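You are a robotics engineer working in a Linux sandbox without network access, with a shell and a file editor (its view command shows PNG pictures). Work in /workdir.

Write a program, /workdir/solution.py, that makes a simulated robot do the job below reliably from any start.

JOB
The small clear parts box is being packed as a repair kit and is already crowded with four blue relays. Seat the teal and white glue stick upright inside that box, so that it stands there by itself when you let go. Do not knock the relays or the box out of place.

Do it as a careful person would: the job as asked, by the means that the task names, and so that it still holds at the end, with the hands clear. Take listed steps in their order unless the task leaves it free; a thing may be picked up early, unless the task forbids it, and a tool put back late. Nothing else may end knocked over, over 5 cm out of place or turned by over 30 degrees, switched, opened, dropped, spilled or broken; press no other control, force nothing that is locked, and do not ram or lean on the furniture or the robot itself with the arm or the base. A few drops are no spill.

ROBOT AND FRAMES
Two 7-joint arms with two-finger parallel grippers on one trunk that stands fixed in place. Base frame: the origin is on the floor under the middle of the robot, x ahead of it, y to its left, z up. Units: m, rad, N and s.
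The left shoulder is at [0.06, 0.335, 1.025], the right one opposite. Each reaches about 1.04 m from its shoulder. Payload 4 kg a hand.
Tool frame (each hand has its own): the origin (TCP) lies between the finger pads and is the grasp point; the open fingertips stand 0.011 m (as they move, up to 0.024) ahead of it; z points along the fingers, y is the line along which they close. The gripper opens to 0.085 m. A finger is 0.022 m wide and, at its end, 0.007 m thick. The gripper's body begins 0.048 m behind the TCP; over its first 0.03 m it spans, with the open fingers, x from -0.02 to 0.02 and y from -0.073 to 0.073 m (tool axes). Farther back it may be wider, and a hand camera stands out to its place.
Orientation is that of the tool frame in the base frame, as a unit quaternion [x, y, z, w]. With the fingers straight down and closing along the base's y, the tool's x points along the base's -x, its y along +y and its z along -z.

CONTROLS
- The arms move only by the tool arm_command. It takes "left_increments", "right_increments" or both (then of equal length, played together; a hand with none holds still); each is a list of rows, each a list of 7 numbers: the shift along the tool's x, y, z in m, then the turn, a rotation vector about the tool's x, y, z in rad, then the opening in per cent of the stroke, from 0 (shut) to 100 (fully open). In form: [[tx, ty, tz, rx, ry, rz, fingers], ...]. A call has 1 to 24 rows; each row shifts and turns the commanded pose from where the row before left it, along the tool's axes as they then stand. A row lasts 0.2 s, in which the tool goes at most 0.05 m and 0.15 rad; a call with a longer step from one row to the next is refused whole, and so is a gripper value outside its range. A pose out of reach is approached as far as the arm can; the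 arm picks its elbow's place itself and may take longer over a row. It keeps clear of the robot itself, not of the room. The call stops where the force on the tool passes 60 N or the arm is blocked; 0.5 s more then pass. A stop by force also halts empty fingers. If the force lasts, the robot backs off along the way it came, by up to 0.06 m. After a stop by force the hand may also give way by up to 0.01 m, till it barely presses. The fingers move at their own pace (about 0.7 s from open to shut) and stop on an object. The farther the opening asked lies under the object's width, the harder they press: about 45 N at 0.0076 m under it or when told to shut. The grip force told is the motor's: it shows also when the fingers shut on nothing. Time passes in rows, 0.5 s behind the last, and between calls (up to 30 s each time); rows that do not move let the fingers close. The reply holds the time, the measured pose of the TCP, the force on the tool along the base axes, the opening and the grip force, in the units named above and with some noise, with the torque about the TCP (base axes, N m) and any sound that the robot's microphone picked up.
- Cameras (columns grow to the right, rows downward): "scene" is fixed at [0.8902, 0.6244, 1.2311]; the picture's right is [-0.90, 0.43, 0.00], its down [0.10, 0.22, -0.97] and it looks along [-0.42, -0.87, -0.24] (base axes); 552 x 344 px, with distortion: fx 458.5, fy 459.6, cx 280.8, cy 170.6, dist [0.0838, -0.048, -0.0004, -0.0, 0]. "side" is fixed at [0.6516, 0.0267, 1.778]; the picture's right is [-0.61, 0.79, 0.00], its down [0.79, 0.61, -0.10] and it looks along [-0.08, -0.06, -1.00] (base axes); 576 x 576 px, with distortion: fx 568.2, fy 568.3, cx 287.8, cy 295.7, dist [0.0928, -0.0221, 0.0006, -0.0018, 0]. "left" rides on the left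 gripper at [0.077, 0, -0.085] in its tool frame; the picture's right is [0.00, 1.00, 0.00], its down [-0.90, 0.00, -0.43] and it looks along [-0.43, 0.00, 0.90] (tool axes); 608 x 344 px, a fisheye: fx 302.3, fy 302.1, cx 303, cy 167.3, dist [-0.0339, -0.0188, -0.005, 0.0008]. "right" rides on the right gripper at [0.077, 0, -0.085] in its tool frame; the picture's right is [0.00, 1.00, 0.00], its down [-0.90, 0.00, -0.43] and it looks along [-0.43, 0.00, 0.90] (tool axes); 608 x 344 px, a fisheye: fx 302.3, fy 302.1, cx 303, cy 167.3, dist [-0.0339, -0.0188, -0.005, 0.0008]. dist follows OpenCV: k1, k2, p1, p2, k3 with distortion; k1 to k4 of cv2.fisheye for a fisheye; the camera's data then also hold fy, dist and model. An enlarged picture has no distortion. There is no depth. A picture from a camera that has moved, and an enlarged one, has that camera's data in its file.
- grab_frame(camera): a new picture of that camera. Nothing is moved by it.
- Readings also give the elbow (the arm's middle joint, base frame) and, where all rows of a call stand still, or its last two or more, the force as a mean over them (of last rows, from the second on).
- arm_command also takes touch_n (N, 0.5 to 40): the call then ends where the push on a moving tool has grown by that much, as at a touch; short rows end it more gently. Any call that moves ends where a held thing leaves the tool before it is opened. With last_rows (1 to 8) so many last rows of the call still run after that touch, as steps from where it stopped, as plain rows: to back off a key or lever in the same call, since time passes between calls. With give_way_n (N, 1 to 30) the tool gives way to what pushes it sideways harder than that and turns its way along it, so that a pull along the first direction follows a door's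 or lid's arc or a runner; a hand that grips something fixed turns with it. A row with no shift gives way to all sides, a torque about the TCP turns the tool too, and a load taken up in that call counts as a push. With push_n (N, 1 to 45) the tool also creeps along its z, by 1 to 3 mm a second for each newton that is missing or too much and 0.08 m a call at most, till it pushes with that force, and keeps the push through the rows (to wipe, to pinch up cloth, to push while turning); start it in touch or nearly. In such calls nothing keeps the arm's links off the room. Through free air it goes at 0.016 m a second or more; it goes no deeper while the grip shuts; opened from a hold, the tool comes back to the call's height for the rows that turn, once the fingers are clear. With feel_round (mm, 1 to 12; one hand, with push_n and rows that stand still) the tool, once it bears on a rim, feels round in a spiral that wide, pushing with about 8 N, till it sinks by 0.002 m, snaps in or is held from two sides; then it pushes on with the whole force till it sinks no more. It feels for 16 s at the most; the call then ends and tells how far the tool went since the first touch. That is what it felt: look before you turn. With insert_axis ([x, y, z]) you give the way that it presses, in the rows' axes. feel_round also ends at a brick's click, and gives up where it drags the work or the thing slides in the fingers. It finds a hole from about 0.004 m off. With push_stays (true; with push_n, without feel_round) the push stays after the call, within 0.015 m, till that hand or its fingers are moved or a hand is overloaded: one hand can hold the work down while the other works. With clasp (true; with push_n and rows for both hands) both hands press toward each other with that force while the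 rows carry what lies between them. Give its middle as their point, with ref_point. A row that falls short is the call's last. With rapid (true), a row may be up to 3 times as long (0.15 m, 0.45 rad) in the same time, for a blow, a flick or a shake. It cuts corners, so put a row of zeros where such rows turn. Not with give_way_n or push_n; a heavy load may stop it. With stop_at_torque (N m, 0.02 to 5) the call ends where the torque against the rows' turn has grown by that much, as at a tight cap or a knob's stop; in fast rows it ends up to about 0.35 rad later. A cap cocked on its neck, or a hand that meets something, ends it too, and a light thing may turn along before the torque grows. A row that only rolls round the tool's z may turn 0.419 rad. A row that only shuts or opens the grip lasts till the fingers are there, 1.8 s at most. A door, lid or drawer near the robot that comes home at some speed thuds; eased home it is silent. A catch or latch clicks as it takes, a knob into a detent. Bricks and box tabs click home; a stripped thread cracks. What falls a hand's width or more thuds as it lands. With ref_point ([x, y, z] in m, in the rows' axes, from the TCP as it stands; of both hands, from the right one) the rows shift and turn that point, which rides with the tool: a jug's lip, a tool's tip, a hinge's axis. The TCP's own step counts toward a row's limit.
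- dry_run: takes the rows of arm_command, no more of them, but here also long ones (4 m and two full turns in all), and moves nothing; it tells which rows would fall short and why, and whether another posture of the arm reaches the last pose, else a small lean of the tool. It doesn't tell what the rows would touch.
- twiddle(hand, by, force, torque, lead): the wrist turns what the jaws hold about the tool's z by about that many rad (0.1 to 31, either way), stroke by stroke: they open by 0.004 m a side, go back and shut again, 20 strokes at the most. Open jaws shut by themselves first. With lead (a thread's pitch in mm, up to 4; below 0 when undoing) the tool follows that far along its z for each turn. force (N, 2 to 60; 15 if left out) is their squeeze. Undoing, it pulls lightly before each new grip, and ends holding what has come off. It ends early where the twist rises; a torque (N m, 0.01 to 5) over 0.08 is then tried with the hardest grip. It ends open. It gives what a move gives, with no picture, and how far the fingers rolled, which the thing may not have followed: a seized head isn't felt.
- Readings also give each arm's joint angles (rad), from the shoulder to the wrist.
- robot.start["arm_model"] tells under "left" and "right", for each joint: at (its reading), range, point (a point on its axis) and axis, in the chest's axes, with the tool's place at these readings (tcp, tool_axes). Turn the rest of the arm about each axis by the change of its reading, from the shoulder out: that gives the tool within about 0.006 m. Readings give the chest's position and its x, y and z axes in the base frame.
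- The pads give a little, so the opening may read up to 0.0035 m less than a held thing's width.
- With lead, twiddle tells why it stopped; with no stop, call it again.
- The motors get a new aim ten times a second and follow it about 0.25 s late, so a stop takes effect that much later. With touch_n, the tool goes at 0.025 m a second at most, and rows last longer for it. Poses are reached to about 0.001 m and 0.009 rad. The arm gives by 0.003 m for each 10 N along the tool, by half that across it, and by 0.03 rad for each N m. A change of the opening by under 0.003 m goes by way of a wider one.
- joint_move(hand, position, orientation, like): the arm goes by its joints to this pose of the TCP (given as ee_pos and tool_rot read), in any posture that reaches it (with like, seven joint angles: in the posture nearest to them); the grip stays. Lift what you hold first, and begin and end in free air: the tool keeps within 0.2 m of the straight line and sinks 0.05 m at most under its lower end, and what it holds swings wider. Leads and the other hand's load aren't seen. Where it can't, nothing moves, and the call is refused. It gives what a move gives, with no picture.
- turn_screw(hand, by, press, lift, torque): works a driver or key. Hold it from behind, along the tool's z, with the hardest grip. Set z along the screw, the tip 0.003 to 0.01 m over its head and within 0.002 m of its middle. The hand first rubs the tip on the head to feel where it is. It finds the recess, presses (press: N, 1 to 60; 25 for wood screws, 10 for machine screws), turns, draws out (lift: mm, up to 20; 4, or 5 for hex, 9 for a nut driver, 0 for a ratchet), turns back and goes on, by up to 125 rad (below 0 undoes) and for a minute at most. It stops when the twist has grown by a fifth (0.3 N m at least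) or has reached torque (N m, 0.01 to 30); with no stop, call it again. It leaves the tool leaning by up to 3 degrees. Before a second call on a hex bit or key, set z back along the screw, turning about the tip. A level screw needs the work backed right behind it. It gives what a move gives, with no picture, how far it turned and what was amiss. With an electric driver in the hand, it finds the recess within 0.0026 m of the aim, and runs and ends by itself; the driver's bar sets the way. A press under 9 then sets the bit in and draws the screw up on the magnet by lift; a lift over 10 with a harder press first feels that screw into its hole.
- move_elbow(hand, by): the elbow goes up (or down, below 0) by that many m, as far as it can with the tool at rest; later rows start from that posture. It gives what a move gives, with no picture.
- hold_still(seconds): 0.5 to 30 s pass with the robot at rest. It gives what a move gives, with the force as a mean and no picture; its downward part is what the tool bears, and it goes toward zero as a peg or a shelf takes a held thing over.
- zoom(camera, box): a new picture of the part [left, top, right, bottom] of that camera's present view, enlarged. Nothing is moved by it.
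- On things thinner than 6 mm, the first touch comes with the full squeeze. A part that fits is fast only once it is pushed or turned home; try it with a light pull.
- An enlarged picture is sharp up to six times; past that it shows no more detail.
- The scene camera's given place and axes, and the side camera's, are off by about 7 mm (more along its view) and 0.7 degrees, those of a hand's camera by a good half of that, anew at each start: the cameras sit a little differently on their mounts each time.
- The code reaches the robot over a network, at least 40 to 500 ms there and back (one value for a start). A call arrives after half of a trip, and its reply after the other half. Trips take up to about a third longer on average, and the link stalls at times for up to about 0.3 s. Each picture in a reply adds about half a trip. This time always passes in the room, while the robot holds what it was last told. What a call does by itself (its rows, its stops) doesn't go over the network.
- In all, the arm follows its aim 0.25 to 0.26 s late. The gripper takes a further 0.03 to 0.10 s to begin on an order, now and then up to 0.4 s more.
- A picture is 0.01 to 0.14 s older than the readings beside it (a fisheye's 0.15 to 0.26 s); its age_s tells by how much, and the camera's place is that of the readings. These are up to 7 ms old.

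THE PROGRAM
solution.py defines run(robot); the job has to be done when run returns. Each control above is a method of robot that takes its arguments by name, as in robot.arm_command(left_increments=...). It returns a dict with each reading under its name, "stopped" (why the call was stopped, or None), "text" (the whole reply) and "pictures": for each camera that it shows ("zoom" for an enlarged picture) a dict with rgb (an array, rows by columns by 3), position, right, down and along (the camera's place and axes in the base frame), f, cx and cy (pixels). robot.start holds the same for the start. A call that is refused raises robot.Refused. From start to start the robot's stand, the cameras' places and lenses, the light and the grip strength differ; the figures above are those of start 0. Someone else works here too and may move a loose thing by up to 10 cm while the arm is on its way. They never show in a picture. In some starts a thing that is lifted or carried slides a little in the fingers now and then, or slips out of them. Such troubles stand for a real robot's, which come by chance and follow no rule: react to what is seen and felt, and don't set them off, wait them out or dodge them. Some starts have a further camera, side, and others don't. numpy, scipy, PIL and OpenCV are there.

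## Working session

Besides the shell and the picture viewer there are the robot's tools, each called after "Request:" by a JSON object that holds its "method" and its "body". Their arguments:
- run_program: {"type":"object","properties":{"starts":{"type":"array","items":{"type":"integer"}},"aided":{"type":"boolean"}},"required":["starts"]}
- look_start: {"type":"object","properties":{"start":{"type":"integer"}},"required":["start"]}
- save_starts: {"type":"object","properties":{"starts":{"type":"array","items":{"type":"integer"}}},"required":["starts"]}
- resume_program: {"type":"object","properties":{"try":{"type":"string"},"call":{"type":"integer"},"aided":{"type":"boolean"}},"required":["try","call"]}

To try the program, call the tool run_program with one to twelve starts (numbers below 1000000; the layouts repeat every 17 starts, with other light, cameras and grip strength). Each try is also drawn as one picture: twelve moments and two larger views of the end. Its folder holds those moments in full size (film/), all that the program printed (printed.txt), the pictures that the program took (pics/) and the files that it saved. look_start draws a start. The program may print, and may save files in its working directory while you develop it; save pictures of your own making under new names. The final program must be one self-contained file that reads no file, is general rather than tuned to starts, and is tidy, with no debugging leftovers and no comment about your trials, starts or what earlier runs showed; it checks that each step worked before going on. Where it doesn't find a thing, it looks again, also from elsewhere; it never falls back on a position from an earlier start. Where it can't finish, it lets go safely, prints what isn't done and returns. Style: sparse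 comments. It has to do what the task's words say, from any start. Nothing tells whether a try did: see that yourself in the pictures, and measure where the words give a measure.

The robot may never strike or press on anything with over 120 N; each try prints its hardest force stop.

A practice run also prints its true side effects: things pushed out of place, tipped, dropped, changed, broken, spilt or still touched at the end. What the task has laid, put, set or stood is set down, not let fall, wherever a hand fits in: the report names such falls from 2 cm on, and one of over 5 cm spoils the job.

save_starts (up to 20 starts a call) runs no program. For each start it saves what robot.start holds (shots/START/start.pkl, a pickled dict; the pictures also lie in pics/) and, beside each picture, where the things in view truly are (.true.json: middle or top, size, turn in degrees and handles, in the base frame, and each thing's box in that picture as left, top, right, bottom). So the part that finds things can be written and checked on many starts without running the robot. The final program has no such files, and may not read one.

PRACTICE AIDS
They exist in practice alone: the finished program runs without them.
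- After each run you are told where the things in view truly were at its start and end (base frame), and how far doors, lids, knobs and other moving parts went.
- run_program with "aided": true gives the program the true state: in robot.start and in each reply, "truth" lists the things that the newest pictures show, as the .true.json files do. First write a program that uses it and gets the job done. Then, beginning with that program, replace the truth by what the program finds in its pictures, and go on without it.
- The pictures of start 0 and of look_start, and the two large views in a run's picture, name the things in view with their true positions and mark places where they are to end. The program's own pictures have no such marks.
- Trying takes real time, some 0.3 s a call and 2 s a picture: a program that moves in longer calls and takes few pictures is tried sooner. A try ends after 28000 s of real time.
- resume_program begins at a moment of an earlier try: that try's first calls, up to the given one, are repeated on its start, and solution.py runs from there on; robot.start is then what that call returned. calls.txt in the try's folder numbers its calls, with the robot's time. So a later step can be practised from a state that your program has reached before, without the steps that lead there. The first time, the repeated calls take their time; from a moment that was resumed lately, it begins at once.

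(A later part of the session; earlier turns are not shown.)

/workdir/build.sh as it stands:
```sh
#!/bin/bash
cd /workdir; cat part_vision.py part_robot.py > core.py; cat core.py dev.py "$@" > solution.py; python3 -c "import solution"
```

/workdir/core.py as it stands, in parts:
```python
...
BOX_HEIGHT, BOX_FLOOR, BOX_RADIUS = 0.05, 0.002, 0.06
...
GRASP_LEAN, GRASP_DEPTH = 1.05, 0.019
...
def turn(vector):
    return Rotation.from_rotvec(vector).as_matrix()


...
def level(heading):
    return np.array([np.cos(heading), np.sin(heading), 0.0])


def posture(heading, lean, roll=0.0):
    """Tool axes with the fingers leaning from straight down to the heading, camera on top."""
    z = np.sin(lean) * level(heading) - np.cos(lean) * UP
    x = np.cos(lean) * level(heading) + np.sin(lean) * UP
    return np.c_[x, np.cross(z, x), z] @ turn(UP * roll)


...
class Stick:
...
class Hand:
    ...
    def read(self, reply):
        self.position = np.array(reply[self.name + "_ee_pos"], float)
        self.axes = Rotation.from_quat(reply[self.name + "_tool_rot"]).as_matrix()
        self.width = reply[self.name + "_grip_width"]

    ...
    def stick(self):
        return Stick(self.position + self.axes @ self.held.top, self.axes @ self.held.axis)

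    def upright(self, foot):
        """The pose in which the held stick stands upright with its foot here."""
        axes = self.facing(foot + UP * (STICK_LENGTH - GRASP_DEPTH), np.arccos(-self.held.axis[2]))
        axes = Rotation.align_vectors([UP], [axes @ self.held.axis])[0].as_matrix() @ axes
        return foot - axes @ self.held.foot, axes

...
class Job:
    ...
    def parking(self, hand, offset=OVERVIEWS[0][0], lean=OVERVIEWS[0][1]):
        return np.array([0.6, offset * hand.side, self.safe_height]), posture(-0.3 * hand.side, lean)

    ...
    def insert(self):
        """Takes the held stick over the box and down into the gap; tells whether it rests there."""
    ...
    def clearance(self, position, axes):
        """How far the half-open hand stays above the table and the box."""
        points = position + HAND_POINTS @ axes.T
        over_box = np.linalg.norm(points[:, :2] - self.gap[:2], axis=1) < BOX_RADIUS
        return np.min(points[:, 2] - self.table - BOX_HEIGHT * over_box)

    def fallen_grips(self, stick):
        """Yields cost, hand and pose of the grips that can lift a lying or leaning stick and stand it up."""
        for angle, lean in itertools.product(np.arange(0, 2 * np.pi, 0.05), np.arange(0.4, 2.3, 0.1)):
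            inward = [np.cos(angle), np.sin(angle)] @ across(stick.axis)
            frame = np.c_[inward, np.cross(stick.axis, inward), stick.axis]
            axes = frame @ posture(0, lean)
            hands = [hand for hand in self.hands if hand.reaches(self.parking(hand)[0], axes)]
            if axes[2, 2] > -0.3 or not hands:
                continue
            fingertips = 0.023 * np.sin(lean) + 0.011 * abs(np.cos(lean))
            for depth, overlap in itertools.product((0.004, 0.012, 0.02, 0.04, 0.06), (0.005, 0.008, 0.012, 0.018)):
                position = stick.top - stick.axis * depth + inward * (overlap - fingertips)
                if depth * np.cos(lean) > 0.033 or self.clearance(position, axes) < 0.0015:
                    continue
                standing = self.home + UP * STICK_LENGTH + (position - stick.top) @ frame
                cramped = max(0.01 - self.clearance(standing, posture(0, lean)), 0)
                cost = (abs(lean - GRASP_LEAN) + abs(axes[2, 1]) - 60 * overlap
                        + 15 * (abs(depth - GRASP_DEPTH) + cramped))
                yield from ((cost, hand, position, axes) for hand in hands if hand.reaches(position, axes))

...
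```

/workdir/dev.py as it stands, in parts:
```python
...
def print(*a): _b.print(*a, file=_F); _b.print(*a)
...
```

```bash
cd /workdir && sed -n '/^GRIPS/,/^FIT_STICK/p' runs/013_start2/dev.txt | cut -c1-250 | head -70; echo; sed -n '/^GRIPS/,/^SPOT/p' runs/013_start3/dev.txt | cut -c1-250 | head -40
```

```text
GRIPS 128 cost -0.06 right pos [0.7513, -0.1024, 0.8937] z [0.0219, 0.4878, -0.8727] lean 1.10 clearance 0.0027
  103 t=164.7 arm_command right [0.6, -0.2201, 1.1443] w=0.0449 j=[-0.487, 0.045, -0.613, 1.979, -0.784, 0.187, 0.89]  
  105 t=173.1 joint_move right [0.6003, -0.2196, 1.1446] w=0.0449 j=[-0.063, 0.555, 0.028, 0.909, -0.524, 1.681, -1.211]  
  107 t=179.0 arm_command right [0.7509, -0.1311, 0.9461] w=0.0452 j=[0.079, 1.08, 0.035, 0.51, -0.534, 1.503, -1.279]  
  109 zoom right [('glue ', [0.747, -0.074, 0.873], 90), ('clear', [0.82, -0.005, 0.885], 0)]
IS_SHOWN True 198 of 355
  110 t=185.0 arm_command right [0.7526, -0.1028, 0.895] w=0.0452 j=[0.119, 1.117, 0.03, 0.593, -0.536, 1.377, -1.257]  
  112 zoom right [('glue ', [0.747, -0.074, 0.873], 90), ('clear', [0.82, -0.005, 0.885], 0)]
IS_SHOWN True 173 of 271
  113 t=188.3 arm_command right [0.7525, -0.1033, 0.8945] w=0.0248 j=[0.113, 1.122, 0.026, 0.585, -0.539, 1.384, -1.257]  
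PICK True
  115 t=192.0 arm_command right [0.7523, -0.1026, 0.9692] w=0.0 j=[0.115, 1.105, 0.031, 0.384, -0.532, 1.571, -1.367]  
  117 t=195.1 arm_command right [0.7523, -0.1024, 0.9695] w=0.0439 j=[0.115, 1.107, 0.031, 0.38, -0.534, 1.573, -1.368]  
  119 t=198.9 arm_command right [0.7502, -0.1024, 1.0189] w=0.0439 j=[0.11, 1.194, 0.028, 0.019, -0.545, 1.801, -1.506]  
FINISH short right by [  -2.     0.  -125.8]
  121 t=208.4 joint_move right [0.6, -0.2201, 1.1455] w=0.0439 j=[-0.525, 0.045, -0.654, 1.969, -0.717, 0.195, 0.822]  
  123 t=211.3 arm_command right [0.5999, -0.2199, 1.1457] w=0.0849 j=[-0.525, 0.045, -0.654, 1.969, -0.717, 0.195, 0.822]  
  125 t=213.9 arm_command left [0.6, 0.2201, 1.1452] w=0.0852 j=[-0.574, 0.051, -0.702, 1.969, -0.735, 0.195, 0.848]  
  127 t=216.4 joint_move left [0.6, 0.2201, 1.1452] w=0.0852 j=[-0.574, 0.051, -0.702, 1.969, -0.735, 0.195, 0.848]  
  129 t=219.0 arm_command right [0.5999, -0.2199, 1.1456] w=0.0849 j=[-0.525, 0.045, -0.654, 1.969, -0.717, 0.195, 0.822]  
  131 t=221.6 arm_command left [0.6, 0.2201, 1.1452] w=0.0852 j=[-0.574, 0.051, -0.702, 1.969, -0.735, 0.195, 0.848]  
  133 grab_frame scene [('glue ', [0.752, -0.071, 0.873], 90), ('clear', [0.82, -0.005, 0.885], 0)]
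  134 grab_frame side [('glue ', [0.752, -0.071, 0.873], 90), ('clear', [0.82, -0.005, 0.885], 0)]
  135 grab_frame right [('glue ', [0.752, -0.071, 0.873], 90), ('clear', [0.82, -0.005, 0.885], 0)]
  136 grab_frame left [('glue ', [0.752, -0.071, 0.873], 90), ('clear', [0.82, -0.005, 0.885], 0)]
SPOT [[0.756, -0.1028, 0.8871], [0.6356, -0.3638, 1.1217]]
  137 zoom right [('glue ', [0.752, -0.071, 0.873], 90), ('clear', [0.82, -0.005, 0.885], 0)]
  138 zoom left [('glue ', [0.752, -0.071, 0.873], 90), ('clear', [0.82, -0.005, 0.885], 0)]
FIT_STICK Stick(foot=[ 0.741  -0.0243  0.8742] axis=[ 0.217 -0.976 -0.01 ])
GRIPS 100 cost -0.11 right pos [0.7551, -0.0999, 0.8938] z [0.0119, 0.4763, -0.8792] lean 1.10 clearance 0.0040
  139 t=228.4 arm_command right [0.5999, -0.2199, 1.1457] w=0.0439 j=[-0.525, 0.045, -0.654, 1.969, -0.717, 0.195, 0.822]  
  141 t=237.0 joint_move right [0.5998, -0.2202, 1.1456] w=0.0439 j=[-0.009, 0.565, 0.14, 0.888, -0.576, 1.724, -1.272]  
  143 t=243.0 arm_command right [0.7547, -0.129, 0.9463] w=0.0439 j=[0.098, 1.126, 0.126, 0.407, -0.609, 1.578, -1.379]  
  145 zoom right [('glue ', [0.752, -0.071, 0.873], 90), ('clear', [0.82, -0.005, 0.885], 0)]
IS_SHOWN True 196 of 372
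  146 t=248.4 arm_command right [0.7565, -0.1003, 0.8951] w=0.0439 j=[0.141, 1.154, 0.12, 0.508, -0.609, 1.445, -1.349]  
  148 zoom right [('glue ', [0.752, -0.071, 0.873], 90), ('clear', [0.82, -0.005, 0.885], 0)]
IS_SHOWN True 172 of 291
  149 t=251.8 arm_command right [0.7565, -0.1006, 0.8951] w=0.0248 j=[0.141, 1.152, 0.12, 0.51, -0.609, 1.443, -1.349]  
PICK True
  151 t=255.3 arm_command right [0.7568, -0.101, 0.9684] w=0.0248 j=[0.126, 1.18, 0.119, 0.211, -0.607, 1.672, -1.492]  
  153 t=261.5 arm_command right [0.601, -0.2214, 1.1462] w=0.0244 j=[-0.009, 0.569, 0.145, 0.878, -0.579, 1.73, -1.272]  
  joint_move REFUSED it found no way there; nothing moved
  joint_move REFUSED it found no way there; nothing moved
  157 t=271.3 arm_command right [0.6008, -0.2215, 1.1457] w=0.0244 j=[-1.016, 0.447, -1.658, 2.061, 1.801, 0.641, -1.623]  
  159 t=277.6 arm_command right [0.6795, 0.0139, 1.0121] w=0.0244 j=[0.094, 0.894, -1.082, 1.728, 2.121, 1.159, -1.916]  
  161 t=284.8 arm_command right [0.6792, 0.0138, 0.9434] w=0.0244 j=[0.129, 1.009, -1.007, 1.78, 2.267, 1.204, -2.058]  
  162 t=286.1 arm_command right [0.6794, 0.0138, 0.9425] w=0.0244 j=[0.131, 1.011, -1.005, 1.778, 2.271, 1.204, -2.061] stopped in row 3 (right hand): the force on the tool changed by as much as was asked; the  
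FINISH short right by [ 0.6 -1.4 14.2]
  164 t=288.9 arm_command right [0.6794, 0.0137, 0.9425] w=0.0443 j=[0.131, 1.011, -1.005, 1.778, 2.271, 1.204, -2.061]  
  166 t=293.2 arm_command right [0.6002, 0.0002, 0.9829] w=0.0443 j=[0.14, 0.862, -1.084, 1.981, 2.147, 1.312, -2.149]  
ATTEMPT False
  168 t=298.6 arm_command right [0.599, 0.0012, 1.1452] w=0.0443 j=[-0.002, 0.597, -1.29, 1.747, 1.777, 1.183, -1.726]  
  170 t=309.6 joint_move right [0.5996, -0.2198, 1.1444] w=0.0443 j=[-0.597, 0.051, -0.733, 1.974, -0.702, 0.182, 0.813]  
  172 t=312.5 arm_command right [0.5994, -0.2197, 1.1444] w=0.0851 j=[-0.597, 0.051, -0.733, 1.974, -0.702, 0.182, 0.813]  
  174 t=315.1 arm_command left [0.6, 0.2201, 1.1452] w=0.0852 j=[-0.574, 0.051, -0.702, 1.969, -0.735, 0.195, 0.848]  
  176 t=317.7 joint_move left [0.6, 0.2201, 1.1452] w=0.0852 j=[-0.574, 0.051, -0.702, 1.969, -0.735, 0.195, 0.848]  
  178 t=320.3 arm_command right [0.5994, -0.2197, 1.1444] w=0.0851 j=[-0.597, 0.051, -0.733, 1.974, -0.702, 0.182, 0.813]  
  180 t=322.8 arm_command left [0.6, 0.2201, 1.1452] w=0.0852 j=[-0.574, 0.051, -0.702, 1.969, -0.735, 0.195, 0.85]  
  182 grab_frame scene [('glue ', [0.708, 0.018, 0.908], 0), ('clear', [0.82, -0.005, 0.885], 0)]
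  183 grab_frame side [('glue ', [0.708, 0.018, 0.908], 0), ('clear', [0.82, -0.005, 0.885], 0)]
  184 grab_frame right [('glue ', [0.708, 0.018, 0.908], 0), ('clear', [0.82, -0.005, 0.885], 0)]
  185 grab_frame left [('glue ', [0.708, 0.018, 0.908], 0), ('clear', [0.82, -0.005, 0.885], 0)]
SPOT [[0.7075, 0.0161, 0.9463]]
  186 zoom right [('glue ', [0.708, 0.018, 0.908], 0), ('clear', [0.82, -0.005, 0.885], 0)]
  187 zoom left [('glue ', [0.708, 0.018, 0.908], 0), ('clear', [0.82, -0.005, 0.885], 0)]
FIT_STICK Stick(foot=[0.7077 0.0168 0.8612] axis=[-0.004  0.014  1.   ])

GRIPS 188 cost 0.29 right pos [0.7452, -0.0392, 0.9392] z [0.1373, 0.2186, -0.9661] lean 0.70 clearance 0.0035
  123 t=172.2 arm_command right [0.5996, -0.1296, 1.1447] w=0.0444 j=[0.154, 0.201, -0.279, 1.529, 0.169, 0.778, -0.187]  
  125 t=179.8 joint_move right [0.5997, -0.2202, 1.1453] w=0.0444 j=[0.527, 0.538, 0.909, 0.998, -0.668, 1.677, -2.009]  
  127 t=185.7 arm_command right [0.7372, -0.0522, 0.9973] w=0.0444 j=[0.456, 1.044, 0.768, 0.41, -0.85, 1.609, -2.379]  
  129 zoom right [('glue ', [0.759, -0.016, 0.9], 56), ('clear', [0.768, -0.005, 0.885], 0)]
IS_SHOWN True 161 of 231
  130 t=190.8 arm_command right [0.7455, -0.0383, 0.939] w=0.0444 j=[0.504, 1.096, 0.794, 0.515, -0.885, 1.492, -2.332]  
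  132 zoom right [('glue ', [0.759, -0.016, 0.9], 56), ('clear', [0.768, -0.005, 0.885], 0)]
IS_SHOWN True 141 of 141
  133 t=193.8 arm_command right [0.7457, -0.0385, 0.9393] w=0.0249 j=[0.504, 1.094, 0.794, 0.515, -0.885, 1.491, -2.332]  
PICK True
  135 t=197.7 arm_command right [0.7434, -0.0393, 1.0137] w=0.0249 j=[0.353, 1.145, 0.841, 0.037, -0.995, 1.758, -2.559]  
  137 t=203.5 arm_command right [0.6008, -0.2205, 1.1449] w=0.0249 j=[0.588, 0.588, 1.1, 0.998, -0.791, 1.735, -1.937]  
  139 t=211.8 joint_move right [0.5997, -0.2199, 1.1453] w=0.0249 j=[0.328, 0.098, 0.136, 1.674, -0.012, 0.667, 0.0]  
  141 t=217.8 arm_command right [0.6315, 0.0169, 1.0264] w=0.0249 j=[0.798, 0.497, 0.166, 1.511, 0.457, 0.548, -0.806]  
  143 t=222.2 arm_command right [0.6308, 0.0175, 0.9999] w=0.0 j=[0.817, 0.525, 0.197, 1.559, 0.478, 0.476, -0.852] stopped in row 12 (right hand): the held thing left the tool; the commanded pose is now th ['heard: thud, thud']
  145 t=225.1 arm_command right [0.631, 0.0175, 0.9998] w=0.0449 j=[0.817, 0.527, 0.197, 1.559, 0.478, 0.475, -0.852]  
  147 t=229.3 arm_command right [0.6333, 0.0131, 1.1347] w=0.0436 j=[0.752, 0.429, 0.099, 1.26, 0.38, 0.859, -0.641]  
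FINISH short right by [  2.3  -3.8 -10.1]
  149 t=235.9 joint_move right [0.6, -0.2204, 1.1449] w=0.0447 j=[-0.478, 0.044, -0.604, 1.976, -0.773, 0.19, 0.876]  
  151 t=238.7 arm_command right [0.6, -0.2202, 1.145] w=0.0848 j=[-0.476, 0.044, -0.604, 1.976, -0.771, 0.19, 0.874]  
  153 t=241.1 arm_command left [0.6007, 0.1303, 1.1445] w=0.0852 j=[0.087, 0.208, -0.361, 1.525, 0.204, 0.78, -0.215]  
  155 t=246.5 joint_move left [0.5996, 0.2202, 1.1449] w=0.0852 j=[-0.482, 0.042, -0.607, 1.976, -0.757, 0.194, 0.862]  
  157 t=248.8 arm_command right [0.6, -0.2203, 1.1449] w=0.0848 j=[-0.476, 0.044, -0.604, 1.976, -0.771, 0.19, 0.874]  
  159 t=251.2 arm_command left [0.5997, 0.2203, 1.145] w=0.0852 j=[-0.482, 0.042, -0.607, 1.974, -0.756, 0.194, 0.86]  
  161 grab_frame scene [('glue ', [0.338, -0.215, 0.013], 90), ('clear', [0.768, -0.005, 0.885], 0)]
  162 grab_frame side [('glue ', [0.338, -0.215, 0.013], 90), ('clear', [0.768, -0.005, 0.885], 0)]
  163 grab_frame right [('glue ', [0.338, -0.215, 0.013], 90), ('clear', [0.768, -0.005, 0.885], 0)]
  164 grab_frame left [('glue ', [0.338, -0.215, 0.013], 90), ('clear', [0.768, -0.005, 0.885], 0)]
SPOT []
```

```bash
cd /workdir && sed -n '/^GRIPS/,/^ATTEMPT/p' runs/013_start4/dev.txt | cut -c1-200 | head -24; tail -22 runs/013_start4/dev.txt | cut -c1-200; python3 - <<'E'
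import pickle
s,l=pickle.load(open('/workdir/runs/013_start2/log.pkl','rb'))
for i in (114,115,154,155):
    print(i+1,l[i][0],{k:v for k,v in l[i][1].items() if 'incr' not in k}, l[i][2] if isinstance(l[i][2],str) else l[i][2]['text'])
E
```

```text
GRIPS 833 cost -0.54 right pos [0.7149, 0.0192, 0.8887] z [0.3433, -0.255, -0.9039] lean 1.10 clearance 0.0016
  103 t=146.3 arm_command right [0.5997, -0.2202, 1.1452] w=0.0445 j=[-0.466, 0.042, -0.59, 1.972, -0.759, 0.199, 0.866]  
  105 t=153.3 joint_move right [0.6, -0.2206, 1.145] w=0.0445 j=[-0.134, 0.569, -1.066, 1.127, 0.929, 1.621, 1.705]  
  107 t=159.9 arm_command right [0.6933, 0.0327, 0.9431] w=0.0445 j=[0.559, 1.164, -0.791, 0.449, 1.152, 1.613, 1.607]  
  109 zoom right [('glue ', [0.744, -0.003, 0.873], 90), ('clear', [0.87, -0.005, 0.885], 0)]
IS_SHOWN True 195 of 269
  110 t=164.8 arm_command right [0.714, 0.0196, 0.8887] w=0.0445 j=[0.504, 1.223, -0.812, 0.515, 1.189, 1.52, 1.567]  
  112 zoom right [('glue ', [0.744, -0.003, 0.873], 90), ('clear', [0.87, -0.005, 0.885], 0)]
IS_SHOWN True 156 of 218
  113 t=167.6 arm_command right [0.7137, 0.0199, 0.8894] w=0.0248 j=[0.504, 1.223, -0.812, 0.517, 1.189, 1.518, 1.567]  
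PICK True
  115 t=170.8 arm_command right [0.7149, 0.0203, 0.9648] w=0.0248 j=[0.593, 1.206, -0.778, 0.23, 1.169, 1.672, 1.763]  
  117 t=177.2 arm_command right [0.5992, -0.2197, 1.1466] w=0.0248 j=[-0.133, 0.567, -1.07, 1.129, 0.934, 1.625, 1.702]  
  joint_move REFUSED it found no way there; nothing moved
  joint_move REFUSED it found no way there; nothing moved
  121 t=185.1 arm_command right [0.599, -0.2201, 1.1463] w=0.0248 j=[-0.937, 0.588, -1.759, 2.063, 1.815, 0.876, -1.588]  
  123 t=191.3 arm_command right [0.7345, 0.0192, 1.0238] w=0.0248 j=[0.084, 0.991, -1.148, 1.536, 2.129, 1.152, -1.745]  
  125 t=198.2 arm_command right [0.7348, 0.02, 0.9536] w=0.0248 j=[0.103, 1.1, -1.087, 1.588, 2.274, 1.178, -1.88]  
  126 t=199.8 arm_command right [0.7347, 0.0187, 0.9475] w=0.0248 j=[0.103, 1.107, -1.079, 1.595, 2.286, 1.178, -1.895] stopped in row 5 (right hand): the force on the tool changed by as much as was a
FINISH short right by [-0.8  0.3 10.5]
  128 t=202.3 arm_command right [0.7346, 0.0188, 0.9474] w=0.0445 j=[0.103, 1.107, -1.079, 1.595, 2.286, 1.178, -1.895]  
  130 t=206.3 arm_command right [0.6544, 0.0096, 0.9884] w=0.0445 j=[0.099, 0.962, -1.141, 1.813, 2.183, 1.306, -1.993]  
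ATTEMPT False
MEASURE True foot-gap [ 0.9 -0.1 19.7] tilt 0.003
  232 t=338.9 arm_command right [0.867, -0.0036, 0.9403] w=0.0244 j=[0.901, 1.129, 0.906, 1.124, -0.78, 0.202, -0.075] stopped in row 13 (right hand): the force on the tool changed by as much as was a
FINISH short right by [ 0.3 -0.4  5.4]
  234 zoom right [('glue ', [0.868, -0.003, 0.91], 0), ('clear', [0.869, -0.005, 0.885], 0)]
  235 zoom left [('glue ', [0.868, -0.003, 0.91], 0), ('clear', [0.869, -0.005, 0.885], 0)]
FIT_HELD_STICK dtop [0.2 0.1 0.1] dfoot [0.1 0.1 0.1]
MEASURE True foot-gap [-0.2  0.4  0.4] tilt 0.002
IS_SEATED True foot [-0.2  0.4  0.4] cap [-0.3  0.4 78. ] tilt 0.002
INSERT True
  236 t=342.3 arm_command right [0.8671, -0.0035, 0.9403] w=0.0441 j=[0.901, 1.129, 0.906, 1.124, -0.782, 0.202, -0.075]  
  238 t=346.2 arm_command right [0.7896, -0.0062, 0.9866] w=0.0441 j=[1.059, 0.941, 0.916, 1.407, -0.737, 0.126, -0.037]  
  240 zoom right [('glue ', [0.868, -0.003, 0.91], 0), ('clear', [0.869, -0.005, 0.885], 0)]
  241 zoom left [('glue ', [0.868, -0.003, 0.91], 0), ('clear', [0.869, -0.005, 0.885], 0)]
FIT_STICK Stick(foot=[ 0.8677 -0.0038  0.8635] axis=[-0.013  0.004  1.   ])
IS_SEATED True foot [0.7 0.6 0.4] cap [-0.3  0.9 78. ] tilt 0.013
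ATTEMPT True
The glue stick stands in the box.
  242 t=351.6 arm_command right [0.6014, -0.2193, 1.147] w=0.0441 j=[-0.387, 0.038, -0.513, 1.972, -0.764, 0.192, 0.869]  
  244 t=356.0 arm_command left [0.6028, 0.2175, 1.1415] w=0.085 j=[-0.312, 0.047, -0.443, 1.981, -0.827, 0.183, 0.93]  
FINISH short left by [ 2.9 -2.7 -3.4]
  246 t=358.9 joint_move left [0.6, 0.2196, 1.145] w=0.085 j=[-0.539, 0.047, -0.67, 1.976, -0.75, 0.187, 0.86]  
cpu 16
115 arm_command {} time: 192.0
left_ee_pos: [0.6, 0.2201, 1.1452]
left_tool_rot: [0.868, -0.133, 0.473, 0.072]
left_ft_force: [-0.4, -0.9, 0.2]
left_moment: [-0.04, 0.0, 0.02]
left_grip_width: 0.0852
left_finger_force: 0.0
left_joint angles: [-0.574, 0.051, -0.703, 1.969, -0.733, 0.195, 0.848]
left_elbow: [0.0734, 0.3426, 1.4432]
right_ee_pos: [0.7523, -0.1026, 0.9692]
right_tool_rot: [0.787, -0.563, -0.137, -0.211]
right_ft_force: [-0.4, 0.7, 0.1]
right_moment: [-0.01, -0.04, -0.02]
right_grip_width: 0.0
right_finger_force: 21.1
right_joint angles: [0.115, 1.105, 0.031, 0.384, -0.532, 1.571, -1.367]
right_elbow: [0.4341, -0.293, 1.2141]
right joints allow a turn about the tool's z of: [1.745, -4.538]
chest position: [-0.0, 0.0001, 1.0248]
chest axes: [[1.0, 0.0, 0.0], [0.0, 1.0, 0.0], [0.0, 0.0, 1.0]]
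116 hold_still {'seconds': 0.8} time: 193.6
left_ee_pos: [0.6, 0.2201, 1.1452]
left_tool_rot: [0.868, -0.133, 0.473, 0.072]
left_ft_force: [0.1, -0.4, -0.3]
left_mean force: [-0.25, 0.06, -0.2]
left_moment: [-0.01, -0.04, -0.01]
left_grip_width: 0.0852
left_finger_force: 0.1
left_joint angles: [-0.574, 0.051, -0.703, 1.969, -0.735, 0.195, 0.848]
left_elbow: [0.0734, 0.3426, 1.4432]
right_ee_pos: [0.7523, -0.1024, 0.9695]
right_tool_rot: [0.787, -0.563, -0.138, -0.212]
right_ft_force: [-0.2, 1.0, -0.7]
right_mean force: [-0.35, -0.03, 0.13]
right_moment: [-0.01, -0.01, 0.01]
right_grip_width: 0.0
right_finger_force: 20.8
right_joint angles: [0.115, 1.107, 0.031, 0.38, -0.534, 1.573, -1.368]
right_elbow: [0.4365, -0.2922, 1.2136]
chest position: [-0.0, 0.0001, 1.0248]
chest axes: [[1.0, 0.0, 0.0], [0.0, 1.0, 0.0], [0.0, 0.0, 1.0]]
155 joint_move {'hand': 'right', 'position': [0.6, -0.22, 1.145], 'like': [0.2, 0.4, -0.2, 1.9, 0.0, -0.10063599243564969, 0.0], 'orientation': [0.8498202241368336, 0.06572823549858316, 0.5214011044444056, -0.040327087551902216]} it found no way there; nothing moved
156 joint_move {'hand': 'right', 'position': [0.6, -0.22, 1.145], 'orientation': [0.8498202241368336, 0.06572823549858316, 0.5214011044444056, -0.040327087551902216]} it found no way there; nothing moved
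```

View /workdir/runs/013_start2/film.png

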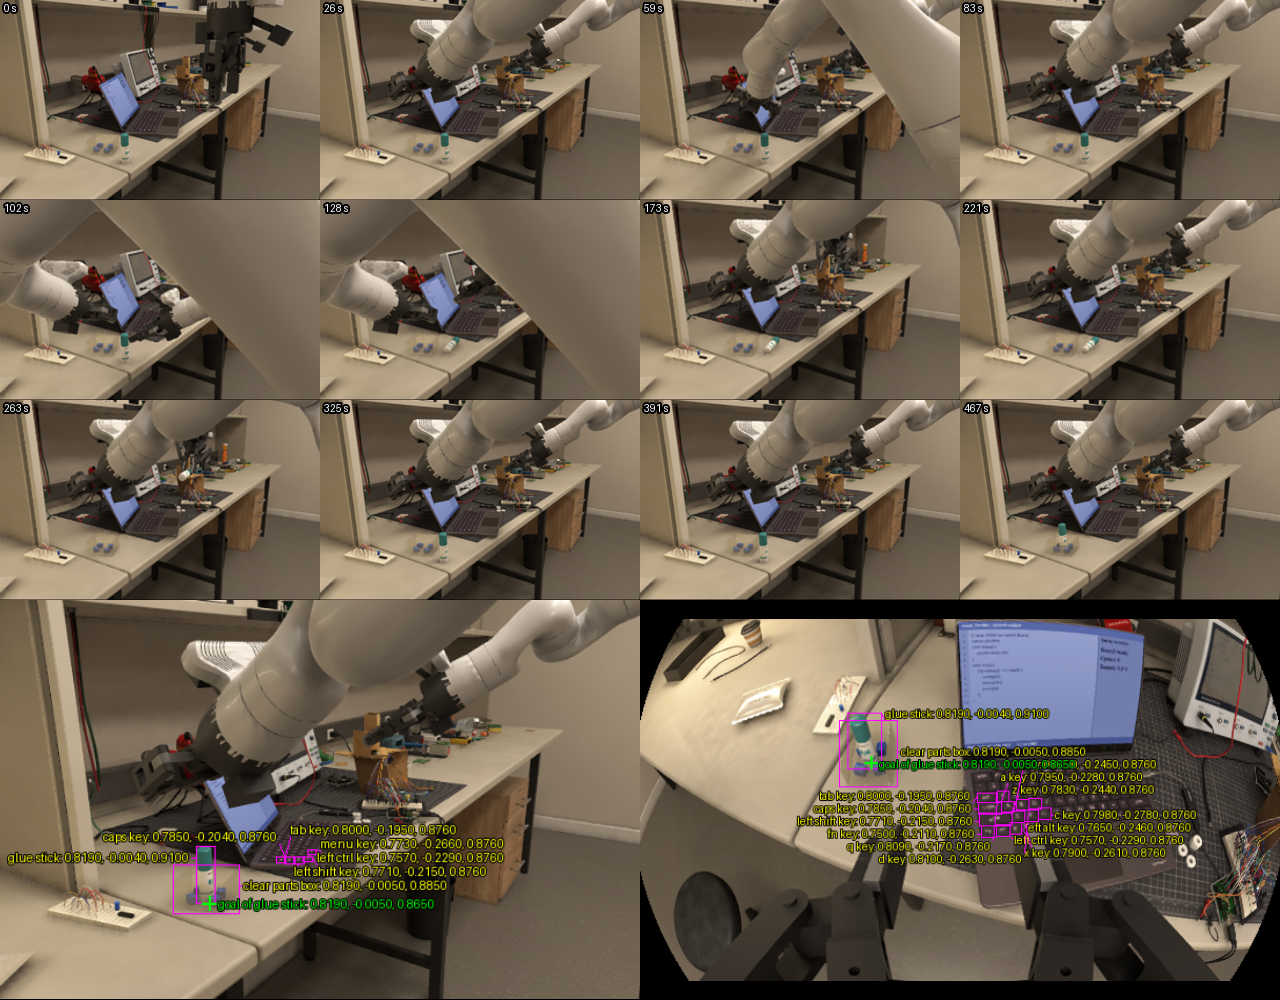

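```bash
cd /workdir && cat > /tmp/fk.py <<'E'
import sys,pickle,glob; sys.path.insert(0,'/workdir')
import core as c, numpy as np
from scipy.optimize import least_squares
from scipy.spatial.transform import Rotation as Ro
S=pickle.load(open(sorted(glob.glob('/workdir/shots/*/start.pkl'))[0],'rb'))
def fk(q,side='right'):
    m=S['arm_model'][side]; R=np.eye(3); t=np.zeros(3)
    for a,p,ax,qq in zip(m['at'],m['point'],m['axis'],q):
        r=c.turn(np.array(ax)*(qq-a)); p=np.array(p)
        t=t+R@(p-r@p); R=R@r
    return R@np.array(m['tcp'])+t+[0,0,1.025], R@np.array(m['tool_axes']).T
def ik(p,A,like,side='right'):
    m=S['arm_model'][side]; lo,hi=np.array(m['range']).T
    def res(q):
        pp,AA=fk(q,side); return np.r_[(pp-p)*100,Ro.from_matrix(AA.T@A).as_rotvec()*30,0.1*(q-like)]
    return least_squares(res,np.clip(like,lo+.01,hi-.01),bounds=(lo,hi)).x
def path(q0,q1):
    P=np.array([fk(q0+(q1-q0)*s)[0] for s in np.linspace(0,1,21)])
    L=P[0]+(P[-1]-P[0])*np.linspace(0,1,21)[:,None]
    return round(min(P[0,2],P[-1,2])-P[:,2].min(),3), round(np.linalg.norm(P-L,axis=1).max(),3)
if __name__=='__main__':
    for q0,lean,h in (([-0.009,0.569,0.145,0.878,-0.579,1.73,-1.272],1.1,0.155),([-0.133,0.567,-1.07,1.129,0.934,1.625,1.702],1.1,0.125),([0.588,0.588,1.1,0.998,-0.791,1.735,-1.937],0.7,0.19)):
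        q0=np.array(q0); p,A0=fk(q0); A=c.posture(h,lean)
        for place in ([0.6,-0.22,1.145],[0.55,-0.22,1.145],[0.5,-0.22,1.145],[0.6,-0.15,1.145],[0.6,-0.22,1.09]):
            place=np.array(place)
            qa=ik(place,A0,q0); qb=ik(place,A,np.array([0.2,0.4,-0.2,1.9,0,1-lean,0]))
            print(place,qa.round(2),qb.round(2),path(qa,qb))
E
python3 /tmp/fk.py
```

```text
[ 0.6   -0.22   1.145] [-0.01  0.56  0.14  0.89 -0.58  1.72 -1.27] [ 0.21  0.01 -0.03  2.09 -0.88 -0.1   0.84] (np.float64(0.0), np.float64(0.09))
[ 0.55  -0.22   1.145] [ 0.    0.42  0.14  1.12 -0.55  1.64 -1.22] [-0.46 -0.12 -0.66  2.19 -0.18 -0.05  0.1 ] (np.float64(0.023), np.float64(0.046))
[ 0.5   -0.22   1.145] [ 0.01  0.3   0.14  1.31 -0.53  1.59 -1.19] [-0.22 -0.25 -0.45  2.28 -0.07 -0.01 -0.05] (np.float64(0.033), np.float64(0.049))
[ 0.6   -0.15   1.145] [ 0.12  0.56  0.13  0.89 -0.57  1.66 -1.39] [ 0.28  0.08 -0.21  2.03 -1.43 -0.3   1.29] (np.float64(0.0), np.float64(0.155))
[ 0.6  -0.22  1.09] [ 0.    0.56  0.14  1.07 -0.57  1.57 -1.18] [ 0.23  0.11 -0.01  2.21 -0.29 -0.28  0.24] (np.float64(0.045), np.float64(0.063))
[ 0.6   -0.22   1.145] [-0.13  0.57 -1.07  1.13  0.94  1.62  1.7 ] [ 0.2   0.02 -0.08  2.09 -1.14 -0.15  1.07] (np.float64(0.067), np.float64(0.236))
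[ 0.55  -0.22   1.145] [-0.22  0.46 -1.12  1.29  0.86  1.58  1.64] [-0.69 -0.14 -0.88  2.18 -0.17 -0.04  0.05] (np.float64(0.04), np.float64(0.095))
[ 0.5   -0.22   1.145] [-0.31  0.35 -1.17  1.43  0.76  1.53  1.6 ] [-0.36 -0.27 -0.57  2.28 -0.08 -0.   -0.08] (np.float64(0.057), np.float64(0.089))
[ 0.6   -0.15   1.145] [ 0.09  0.64 -1.02  1.    0.99  1.71  1.63] [ 0.27  0.09 -0.24  2.02 -1.47 -0.36  1.3 ] (np.float64(0.048), np.float64(0.301))
[ 0.6  -0.22  1.09] [-0.17  0.59 -1.06  1.29  0.95  1.49  1.6 ] [ 0.29  0.11  0.02  2.21 -0.45 -0.3   0.37] (np.float64(0.085), np.float64(0.179))
[ 0.6   -0.22   1.145] [ 0.59  0.59  1.1   1.   -0.79  1.73 -1.94] [ 0.11  0.11 -0.1   1.66  0.04  0.67 -0.04] (np.float64(0.037), np.float64(0.065))
[ 0.55  -0.22   1.145] [ 0.75  0.46  1.16  1.21 -0.68  1.65 -1.92] [ 0.11 -0.01 -0.12  1.78  0.05  0.67 -0.07] (np.float64(0.04), np.float64(0.061))
[ 0.5   -0.22   1.145] [ 0.93  0.32  1.19  1.37 -0.54  1.55 -1.96] [ 0.11 -0.13 -0.15  1.89  0.05  0.68 -0.1 ] (np.float64(0.036), np.float64(0.05))
[ 0.6   -0.15   1.145] [ 0.7   0.62  1.1   0.95 -0.8   1.72 -2.08] [ 0.3   0.16 -0.11  1.6   0.23  0.71 -0.33] (np.float64(0.042), np.float64(0.075))
[ 0.6  -0.22  1.09] [ 0.65  0.6   1.1   1.19 -0.79  1.58 -1.86] [ 0.12  0.14 -0.09  1.8   0.06  0.5  -0.06] (np.float64(0.046), np.float64(0.072))
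```

```bash
cd /workdir && python3 - <<'E'
s=open('part_robot.py').read()
def rep(a,b):
    global s
    assert s.count(a)==1,(a,s.count(a))
    s=s.replace(a,b)
rep("return np.min(points[:, 2] - self.table - BOX_HEIGHT * over_box)","return np.min(points[:, 2] - self.table - (BOX_HEIGHT + 0.003) * over_box)")
i=s.index("            fingertips = 0.023 * np.sin(lean)"); j=s.index("                standing = self.home")
s=s[:i]+'''            # The fingertips reach `bite` down the stick and `overlap` past its axis.
            for bite, overlap in itertools.product((0.012, 0.02, 0.03, 0.05, 0.07), (0.006, 0.009, 0.012, 0.018)):
                tips = stick.top - stick.axis * bite + inward * (overlap - 0.011 * abs(np.cos(lean)))
                position = tips - 0.023 * axes[:, 2]
                if bite * np.cos(lean) > 0.04 or self.clearance(position, axes) < -0.001:
                    continue
'''+s[j:]
rep('''                cost = (abs(lean - GRASP_LEAN) + abs(axes[2, 1]) - 60 * overlap
                        + 15 * (abs(depth - GRASP_DEPTH) + cramped))
''','''                cost = abs(lean - GRASP_LEAN) + abs(axes[2, 1]) + 15 * (abs(bite - 0.03) + cramped) + 0.015 / overlap
''')
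open('part_robot.py','w').write(s)
E
./build.sh fault_drop.py; cat >> /tmp/t.py <<'E'
E
cat > /tmp/t2.py <<'E'
import sys,time,pickle,glob; sys.path.insert(0,'/workdir'); sys.path.insert(0,'/tmp')
import core as c, numpy as np
from fk import *
class R: start=S
j=c.Job(R)
def rep(tag,st):
    g=min(j.fallen_grips(st),key=lambda g:g[0],default=None)
    if not g: print(tag,None); return
    _,h,p,A=g; ax=st.axis
    lean=np.arccos(-A[:,2]@ax); tips=p+0.023*A[:,2]
    h.held=c.Stick((st.top-p)@A*[1,0,1],ax@A*[1,0,1])
    like=lambda A: np.array([0.2,0.4,-0.2,1.9,0,1-np.arccos(-A[2,2]),0])
    fa=j.parking(h)[0]; qa=ik(fa,A,like(A),h.name); qg=ik(p,A,qa,h.name)
    ps,As=h.upright(j.home)
    out=[]
    for place in (fa, np.r_[ps[:2],1.145], (np.r_[ps[:2],1.145]+fa)/2):
        qb=ik(place,As,like(As),h.name); out.append(tuple(map(float,path(qa,qb))) if np.linalg.norm(fk(qb,h.name)[0]-place)<0.003 else None)
    over=np.linalg.norm(np.cross(tips-st.top,ax))
    print(tag,round(g[0],2),h.name,'lean',round(lean,2),'yz',A[2,1].round(2),'bite',round((st.top-tips)@ax,3),'clear',round(j.clearance(p,A),4),'qg',qg[4:].round(1),round(np.linalg.norm(fk(qg,h.name)[0]-p),3),out)
for X in (0.65,0.75):
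  j.table=0.86; j.gap=np.array([X+0.118,-0.004,0.862]); j.home=np.array([X,0.02,0.86])
  for h in np.arange(0,360,45):
    ax=c.level(np.radians(h)); 
    mid=np.array([X+0.01,-0.02,0.872])
    rep(f'{X} lying {h}',c.Stick(mid+ax*0.048,ax))
  for tilt in (0.5,0.97):
   for h in np.arange(0,360,60):
    ax=c.level(np.radians(h))*np.sin(tilt)+c.UP*np.cos(tilt)
    foot=j.gap+c.UP*0.012*np.sin(tilt)-c.level(np.radians(h))*(0.026 if tilt>.6 else 0)
    rep(f'{X} box {tilt} {h}',c.Stick(foot+ax*0.0966,ax))
E
python3 /tmp/t2.py
```

```text
0.65 lying 0 1.81 right lean 1.6 yz -0.01 bite 0.03 clear -0.0002 qg [ 0.   1.4 -0.5] 0.0 [(0.092, 0.167), (0.055, 0.21), (0.077, 0.188)]
0.65 lying 45 2.04 left lean 1.3 yz 0.12 bite 0.03 clear -0.0004 qg [-0.2  1.5 -1.1] 0.0 [(0.043, 0.112), (0.009, 0.214), (0.019, 0.173)]
0.65 lying 90 1.32 left lean 1.0 yz 0.02 bite 0.03 clear -0.0006 qg [-0.6  1.  -1.5] 0.0 [(0.051, 0.09), (0.079, 0.097), (0.064, 0.116)]
0.65 lying 135 1.32 right lean 1.1 yz 0.02 bite 0.03 clear -0.0006 qg [0.7 1.3 1.4] 0.0 [(0.039, 0.077), (0.03, 0.272), (0.063, 0.091)]
0.65 lying 180 1.32 right lean 1.1 yz 0.02 bite 0.03 clear -0.0006 qg [0.7 0.7 2. ] 0.0 [(0.023, 0.057), (0.001, 0.219), (0.068, 0.082)]
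0.65 lying 225 1.32 right lean 1.1 yz 0.02 bite 0.03 clear -0.0006 qg [-0.5  0.6 -2.3] 0.0 [(0.02, 0.035), (0.0, 0.17), (0.044, 0.054)]
0.65 lying 270 1.32 right lean 1.1 yz 0.02 bite 0.03 clear -0.0006 qg [-0.5  1.1 -1.6] 0.0 [(0.031, 0.058), (0.0, 0.217), (0.069, 0.086)]
0.65 lying 315 2.1 right lean 1.4 yz -0.08 bite 0.03 clear 0.0007 qg [-0.2  1.4 -1.1] 0.0 [(0.061, 0.124), (0.024, 0.201), (0.043, 0.161)]
0.65 box 0.5 0 0.89 right lean 1.1 yz -0.0 bite 0.03 clear 0.0006 qg [ 0.3  0.8 -0.7] 0.0 [(0.011, 0.032), (0.0, 0.187), (0.038, 0.045)]
0.65 box 0.5 60 0.89 right lean 1.1 yz 0.01 bite 0.03 clear 0.0006 qg [-0.2  0.9  0.8] 0.0 [(0.031, 0.04), (0.0, 0.168), (0.083, 0.088)]
0.65 box 0.5 120 1.19 left lean 0.7 yz -0.01 bite 0.03 clear 0.0074 qg [0.3 0.2 1.1] 0.0 [(0.156, 0.165), (0.185, 0.188), (0.169, 0.175)]
0.65 box 0.5 180 1.19 right lean 0.7 yz 0.0 bite 0.03 clear 0.0074 qg [-1.  -0.9  0.6] 0.0 [(0.0, 0.089), (0.009, 0.122), (0.005, 0.113)]
0.65 box 0.5 240 1.19 right lean 0.7 yz -0.01 bite 0.03 clear 0.0073 qg [0.3 0.1 1. ] 0.0 [(0.152, 0.16), (0.185, 0.186), (0.167, 0.172)]
0.65 box 0.5 300 0.89 left lean 1.1 yz 0.01 bite 0.03 clear 0.0006 qg [-0.2  1.   0.8] 0.0 [(0.0, 0.088), (0.117, 0.125), (0.092, 0.097)]
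0.65 box 0.97 0 None
0.65 box 0.97 60 None
0.65 box 0.97 120 1.88 left lean 0.7 yz 0.01 bite 0.012 clear 0.0008 qg [-0.4  1.4 -2.3] 0.0 [(0.009, 0.022), (0.02, 0.038), (0.016, 0.032)]
0.65 box 0.97 180 1.84 right lean 0.8 yz 0.07 bite 0.012 clear 0.0012 qg [0.5 1.4 2.5] 0.0 [(0.013, 0.034), (0.024, 0.033), (0.016, 0.025)]
0.65 box 0.97 240 1.87 right lean 0.8 yz -0.1 bite 0.012 clear 0.0002 qg [-0.3  1.4 -2.3] 0.0 [(0.008, 0.025), (0.017, 0.047), (0.015, 0.041)]
0.65 box 0.97 300 None
0.75 lying 0 3.05 right lean 1.9 yz -0.01 bite 0.02 clear -0.0002 qg [ 0.1  1.2 -0.5] 0.0 [(0.101, 0.191), (0.035, 0.174), (0.065, 0.179)]
0.75 lying 45 3.06 right lean 1.9 yz 0.02 bite 0.02 clear -0.0006 qg [0.  1.2 0.4] 0.0 [(0.109, 0.194), (0.036, 0.166), (0.071, 0.176)]
0.75 lying 90 1.42 left lean 0.9 yz 0.02 bite 0.03 clear -0.0006 qg [-0.6  1.3 -1.6] 0.0 [(0.054, 0.069), (0.075, 0.092), (0.07, 0.084)]
0.75 lying 135 1.32 left lean 1.1 yz 0.02 bite 0.03 clear -0.0006 qg [-0.5  0.8 -2.5] 0.0 [(0.0, 0.107), (0.049, 0.081), (0.049, 0.061)]
0.75 lying 180 1.32 right lean 1.1 yz 0.02 bite 0.03 clear -0.0006 qg [0.7 0.8 2.2] 0.0 [(0.014, 0.136), (0.069, 0.079), (0.072, 0.078)]
0.75 lying 225 1.32 right lean 1.1 yz 0.02 bite 0.03 clear -0.0006 qg [-0.5  0.8 -2.4] 0.0 [(0.0, 0.086), (0.05, 0.089), (0.049, 0.062)]
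0.75 lying 270 1.33 right lean 1.0 yz -0.03 bite 0.03 clear -0.0008 qg [-0.5  1.4 -1.6] 0.0 [(0.052, 0.098), (0.076, 0.102), (0.071, 0.086)]
0.75 lying 315 3.07 left lean 1.9 yz -0.03 bite 0.03 clear -0.0008 qg [0.  1.2 0.3] 0.0 [(0.107, 0.195), (0.039, 0.167), (0.071, 0.178)]
0.75 box 0.5 0 1.24 right lean 1.3 yz -0.0 bite 0.02 clear 0.0067 qg [ 0.5  0.8 -0.7] 0.0 [(0.017, 0.065), (0.001, 0.131), (0.008, 0.097)]
0.75 box 0.5 60 1.28 right lean 1.2 yz 0.15 bite 0.02 clear 0.0041 qg [-0.3  0.8  0.6] 0.0 [(0.015, 0.026), (0.0, 0.112), (0.0, 0.056)]
0.75 box 0.5 120 1.19 left lean 0.7 yz -0.01 bite 0.03 clear 0.0074 qg [0.3 0.5 1.1] 0.0 [(0.161, 0.17), (0.189, 0.191), (0.179, 0.182)]
0.75 box 0.5 180 1.19 right lean 0.7 yz 0.0 bite 0.03 clear 0.0074 qg [-1.1 -0.7  0.8] 0.0 [(0.001, 0.097), (0.002, 0.129), (0.005, 0.115)]
0.75 box 0.5 240 1.19 right lean 0.7 yz -0.01 bite 0.03 clear 0.0073 qg [0.3 0.4 1.1] 0.0 [(0.157, 0.166), (0.187, 0.192), (0.176, 0.178)]
0.75 box 0.5 300 1.29 left lean 1.2 yz -0.16 bite 0.02 clear 0.0038 qg [-0.3  0.8  0.6] 0.0 [(0.005, 0.035), (0.0, 0.104), (0.0, 0.061)]
0.75 box 0.97 0 None
0.75 box 0.97 60 None
0.75 box 0.97 120 2.35 left lean 0.4 yz 0.18 bite 0.012 clear -0.0005 qg [-0.5  1.1 -2. ] 0.0 [(0.013, 0.015), None, (0.011, 0.013)]
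0.75 box 0.97 180 2.14 right lean 0.5 yz 0.07 bite 0.012 clear -0.0002 qg [0.6 1.2 2.5] 0.0 [(0.005, 0.006), (0.0, 0.089), (0.003, 0.013)]
0.75 box 0.97 240 2.31 right lean 0.4 yz -0.14 bite 0.012 clear -0.0006 qg [-0.5  1.1 -2. ] 0.0 [(0.012, 0.014), None, (0.011, 0.013)]
0.75 box 0.97 300 None
```

```bash
cd /workdir && python3 - <<'E'
s=open('part_robot.py').read()
def rep(a,b):
    global s
    assert s.count(a)==1,(a,s.count(a))
    s=s.replace(a,b)
rep('''            # The fingertips reach `bite` down the stick and `overlap` past its axis.
            for bite, overlap in itertools.product((0.012, 0.02, 0.03, 0.05, 0.07), (0.006, 0.009, 0.012, 0.018)):
                tips = stick.top - stick.axis * bite + inward * (overlap - 0.011 * abs(np.cos(lean)))
                position = tips - 0.023 * axes[:, 2]
                if bite * np.cos(lean) > 0.04 or''','''            tips = 0.023 * axes[:, 2] + 0.011 * (abs(np.cos(lean)) * inward - np.sin(lean) * stick.axis)
            # The fingertips' corners reach `bite` down the stick and `overlap` past its axis.
            for bite, overlap in itertools.product((0.014, 0.02, 0.03, 0.04, 0.06), (0.006, 0.009, 0.012, 0.018)):
                position = stick.top - stick.axis * bite + inward * overlap - tips
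                if bite * np.cos(lean) > 0.045 or''')
rep("15 * (abs(bite - 0.03) + cramped)","20 * (abs(bite - 0.04) + cramped)")
open('part_robot.py','w').write(s)
E
./build.sh fault_drop.py; python3 /tmp/t2.py | cut -c1-90
```

```text
0.65 lying 0 1.81 right lean 1.6 yz -0.01 bite 0.029 clear -0.0002 qg [ 0.   1.4 -0.5] 0.0
0.65 lying 45 2.14 left lean 1.4 yz 0.12 bite 0.029 clear -0.0004 qg [-0.2  1.4 -1.2] 0.0 
0.65 lying 90 1.32 left lean 1.0 yz 0.02 bite 0.031 clear -0.0006 qg [-0.6  1.  -1.5] 0.0 
0.65 lying 135 1.32 right lean 1.1 yz 0.02 bite 0.03 clear -0.0006 qg [0.7 1.3 1.4] 0.0 [(
0.65 lying 180 1.32 right lean 1.1 yz 0.02 bite 0.03 clear -0.0006 qg [0.7 0.7 2. ] 0.0 [(
0.65 lying 225 1.32 right lean 1.1 yz 0.02 bite 0.03 clear -0.0006 qg [-0.5  0.6 -2.3] 0.0
0.65 lying 270 1.32 right lean 1.1 yz 0.02 bite 0.03 clear -0.0006 qg [-0.5  1.1 -1.6] 0.0
0.65 lying 315 2.15 right lean 1.4 yz -0.13 bite 0.029 clear -0.0007 qg [-0.2  1.3 -1.1] 0
0.65 box 0.5 0 0.89 right lean 1.1 yz -0.0 bite 0.03 clear 0.0005 qg [ 0.3  0.8 -0.7] 0.0 
0.65 box 0.5 60 0.89 right lean 1.1 yz 0.01 bite 0.03 clear 0.0004 qg [-0.2  0.9  0.8] 0.0
0.65 box 0.5 120 1.19 left lean 0.7 yz -0.01 bite 0.033 clear 0.0048 qg [0.3 0.2 1.1] 0.0 
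0.65 box 0.5 180 1.19 right lean 0.7 yz 0.0 bite 0.033 clear 0.0049 qg [-1.  -0.9  0.6] 0.
0.65 box 0.5 240 1.19 right lean 0.7 yz -0.01 bite 0.033 clear 0.0048 qg [0.3 0.1 1.1] 0.0
0.65 box 0.5 300 0.89 left lean 1.1 yz 0.01 bite 0.03 clear 0.0004 qg [-0.2  1.   0.8] 0.0
0.65 box 0.97 0 2.54 left lean 1.5 yz 0.73 bite 0.003 clear -0.0007 qg [-0.4  1.   0.6] 0.
0.65 box 0.97 60 2.41 right lean 1.4 yz 0.7 bite 0.003 clear -0.0006 qg [ 1.2  1.  -0.7] 0
0.65 box 0.97 120 1.7 left lean 0.8 yz 0.1 bite 0.006 clear 0.0006 qg [-0.3  1.4 -2.3] 0.0
0.65 box 0.97 180 1.63 right lean 0.8 yz 0.03 bite 0.006 clear 0.0015 qg [0.5 1.5 2.5] 0.0
0.65 box 0.97 240 1.71 right lean 0.8 yz -0.1 bite 0.006 clear 0.0004 qg [-0.3  1.4 -2.3] 
0.65 box 0.97 300 2.39 right lean 1.4 yz -0.69 bite 0.003 clear -0.0008 qg [-0.7 -0.3 -0.1
0.75 lying 0 3.36 right lean 1.9 yz -0.01 bite 0.02 clear -0.0002 qg [ 0.1  1.2 -0.5] 0.0 
0.75 lying 45 3.37 right lean 1.9 yz 0.02 bite 0.02 clear -0.0006 qg [0.  1.2 0.4] 0.0 [(0
0.75 lying 90 1.42 left lean 0.9 yz 0.02 bite 0.031 clear -0.0006 qg [-0.6  1.3 -1.6] 0.0 
0.75 lying 135 1.32 left lean 1.1 yz 0.02 bite 0.03 clear -0.0006 qg [-0.5  0.8 -2.5] 0.0 
0.75 lying 180 1.32 right lean 1.1 yz 0.02 bite 0.03 clear -0.0006 qg [0.7 0.8 2.2] 0.0 [(
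0.75 lying 225 1.32 right lean 1.1 yz 0.02 bite 0.03 clear -0.0006 qg [-0.5  0.8 -2.4] 0.0
0.75 lying 270 1.33 right lean 1.0 yz -0.03 bite 0.031 clear -0.0008 qg [-0.5  1.4 -1.6] 0
0.75 lying 315 3.38 left lean 1.9 yz -0.03 bite 0.03 clear -0.0008 qg [0.  1.2 0.3] 0.0 [(
0.75 box 0.5 0 1.29 right lean 1.3 yz -0.0 bite 0.019 clear 0.0073 qg [ 0.4  0.8 -0.7] 0.0
0.75 box 0.5 60 1.33 right lean 1.2 yz 0.15 bite 0.02 clear 0.0043 qg [-0.3  0.8  0.6] 0.0
0.75 box 0.5 120 1.19 left lean 0.7 yz -0.01 bite 0.033 clear 0.0048 qg [0.3 0.5 1.1] 0.0 
0.75 box 0.5 180 1.19 right lean 0.7 yz 0.0 bite 0.033 clear 0.0049 qg [-1.1 -0.7  0.8] 0.
0.75 box 0.5 240 1.19 right lean 0.7 yz -0.01 bite 0.033 clear 0.0048 qg [0.3 0.4 1.1] 0.0
0.75 box 0.5 300 1.34 left lean 1.2 yz -0.16 bite 0.02 clear 0.004 qg [-0.3  0.8  0.6] 0.0
0.75 box 0.97 0 4.1 right lean 1.8 yz -0.01 bite 0.003 clear 0.0004 qg [ 0.5  0.7 -0.8] 0.
0.75 box 0.97 60 2.41 left lean 1.4 yz 0.7 bite 0.003 clear -0.0006 qg [-1.1 -0.   0.3] 0.
0.75 box 0.97 120 2.16 left lean 0.5 yz 0.26 bite 0.009 clear -0.0008 qg [-0.4  1.1 -2. ] 
0.75 box 0.97 180 1.93 right lean 0.5 yz 0.03 bite 0.009 clear 0.0009 qg [0.6 1.2 2.5] 0.0
0.75 box 0.97 240 2.17 right lean 0.5 yz -0.26 bite 0.009 clear -0.001 qg [-0.4  1.1 -2. ]
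0.75 box 0.97 300 2.39 right lean 1.4 yz -0.69 bite 0.003 clear -0.0008 qg [-1.6 -0.1  0.8
```

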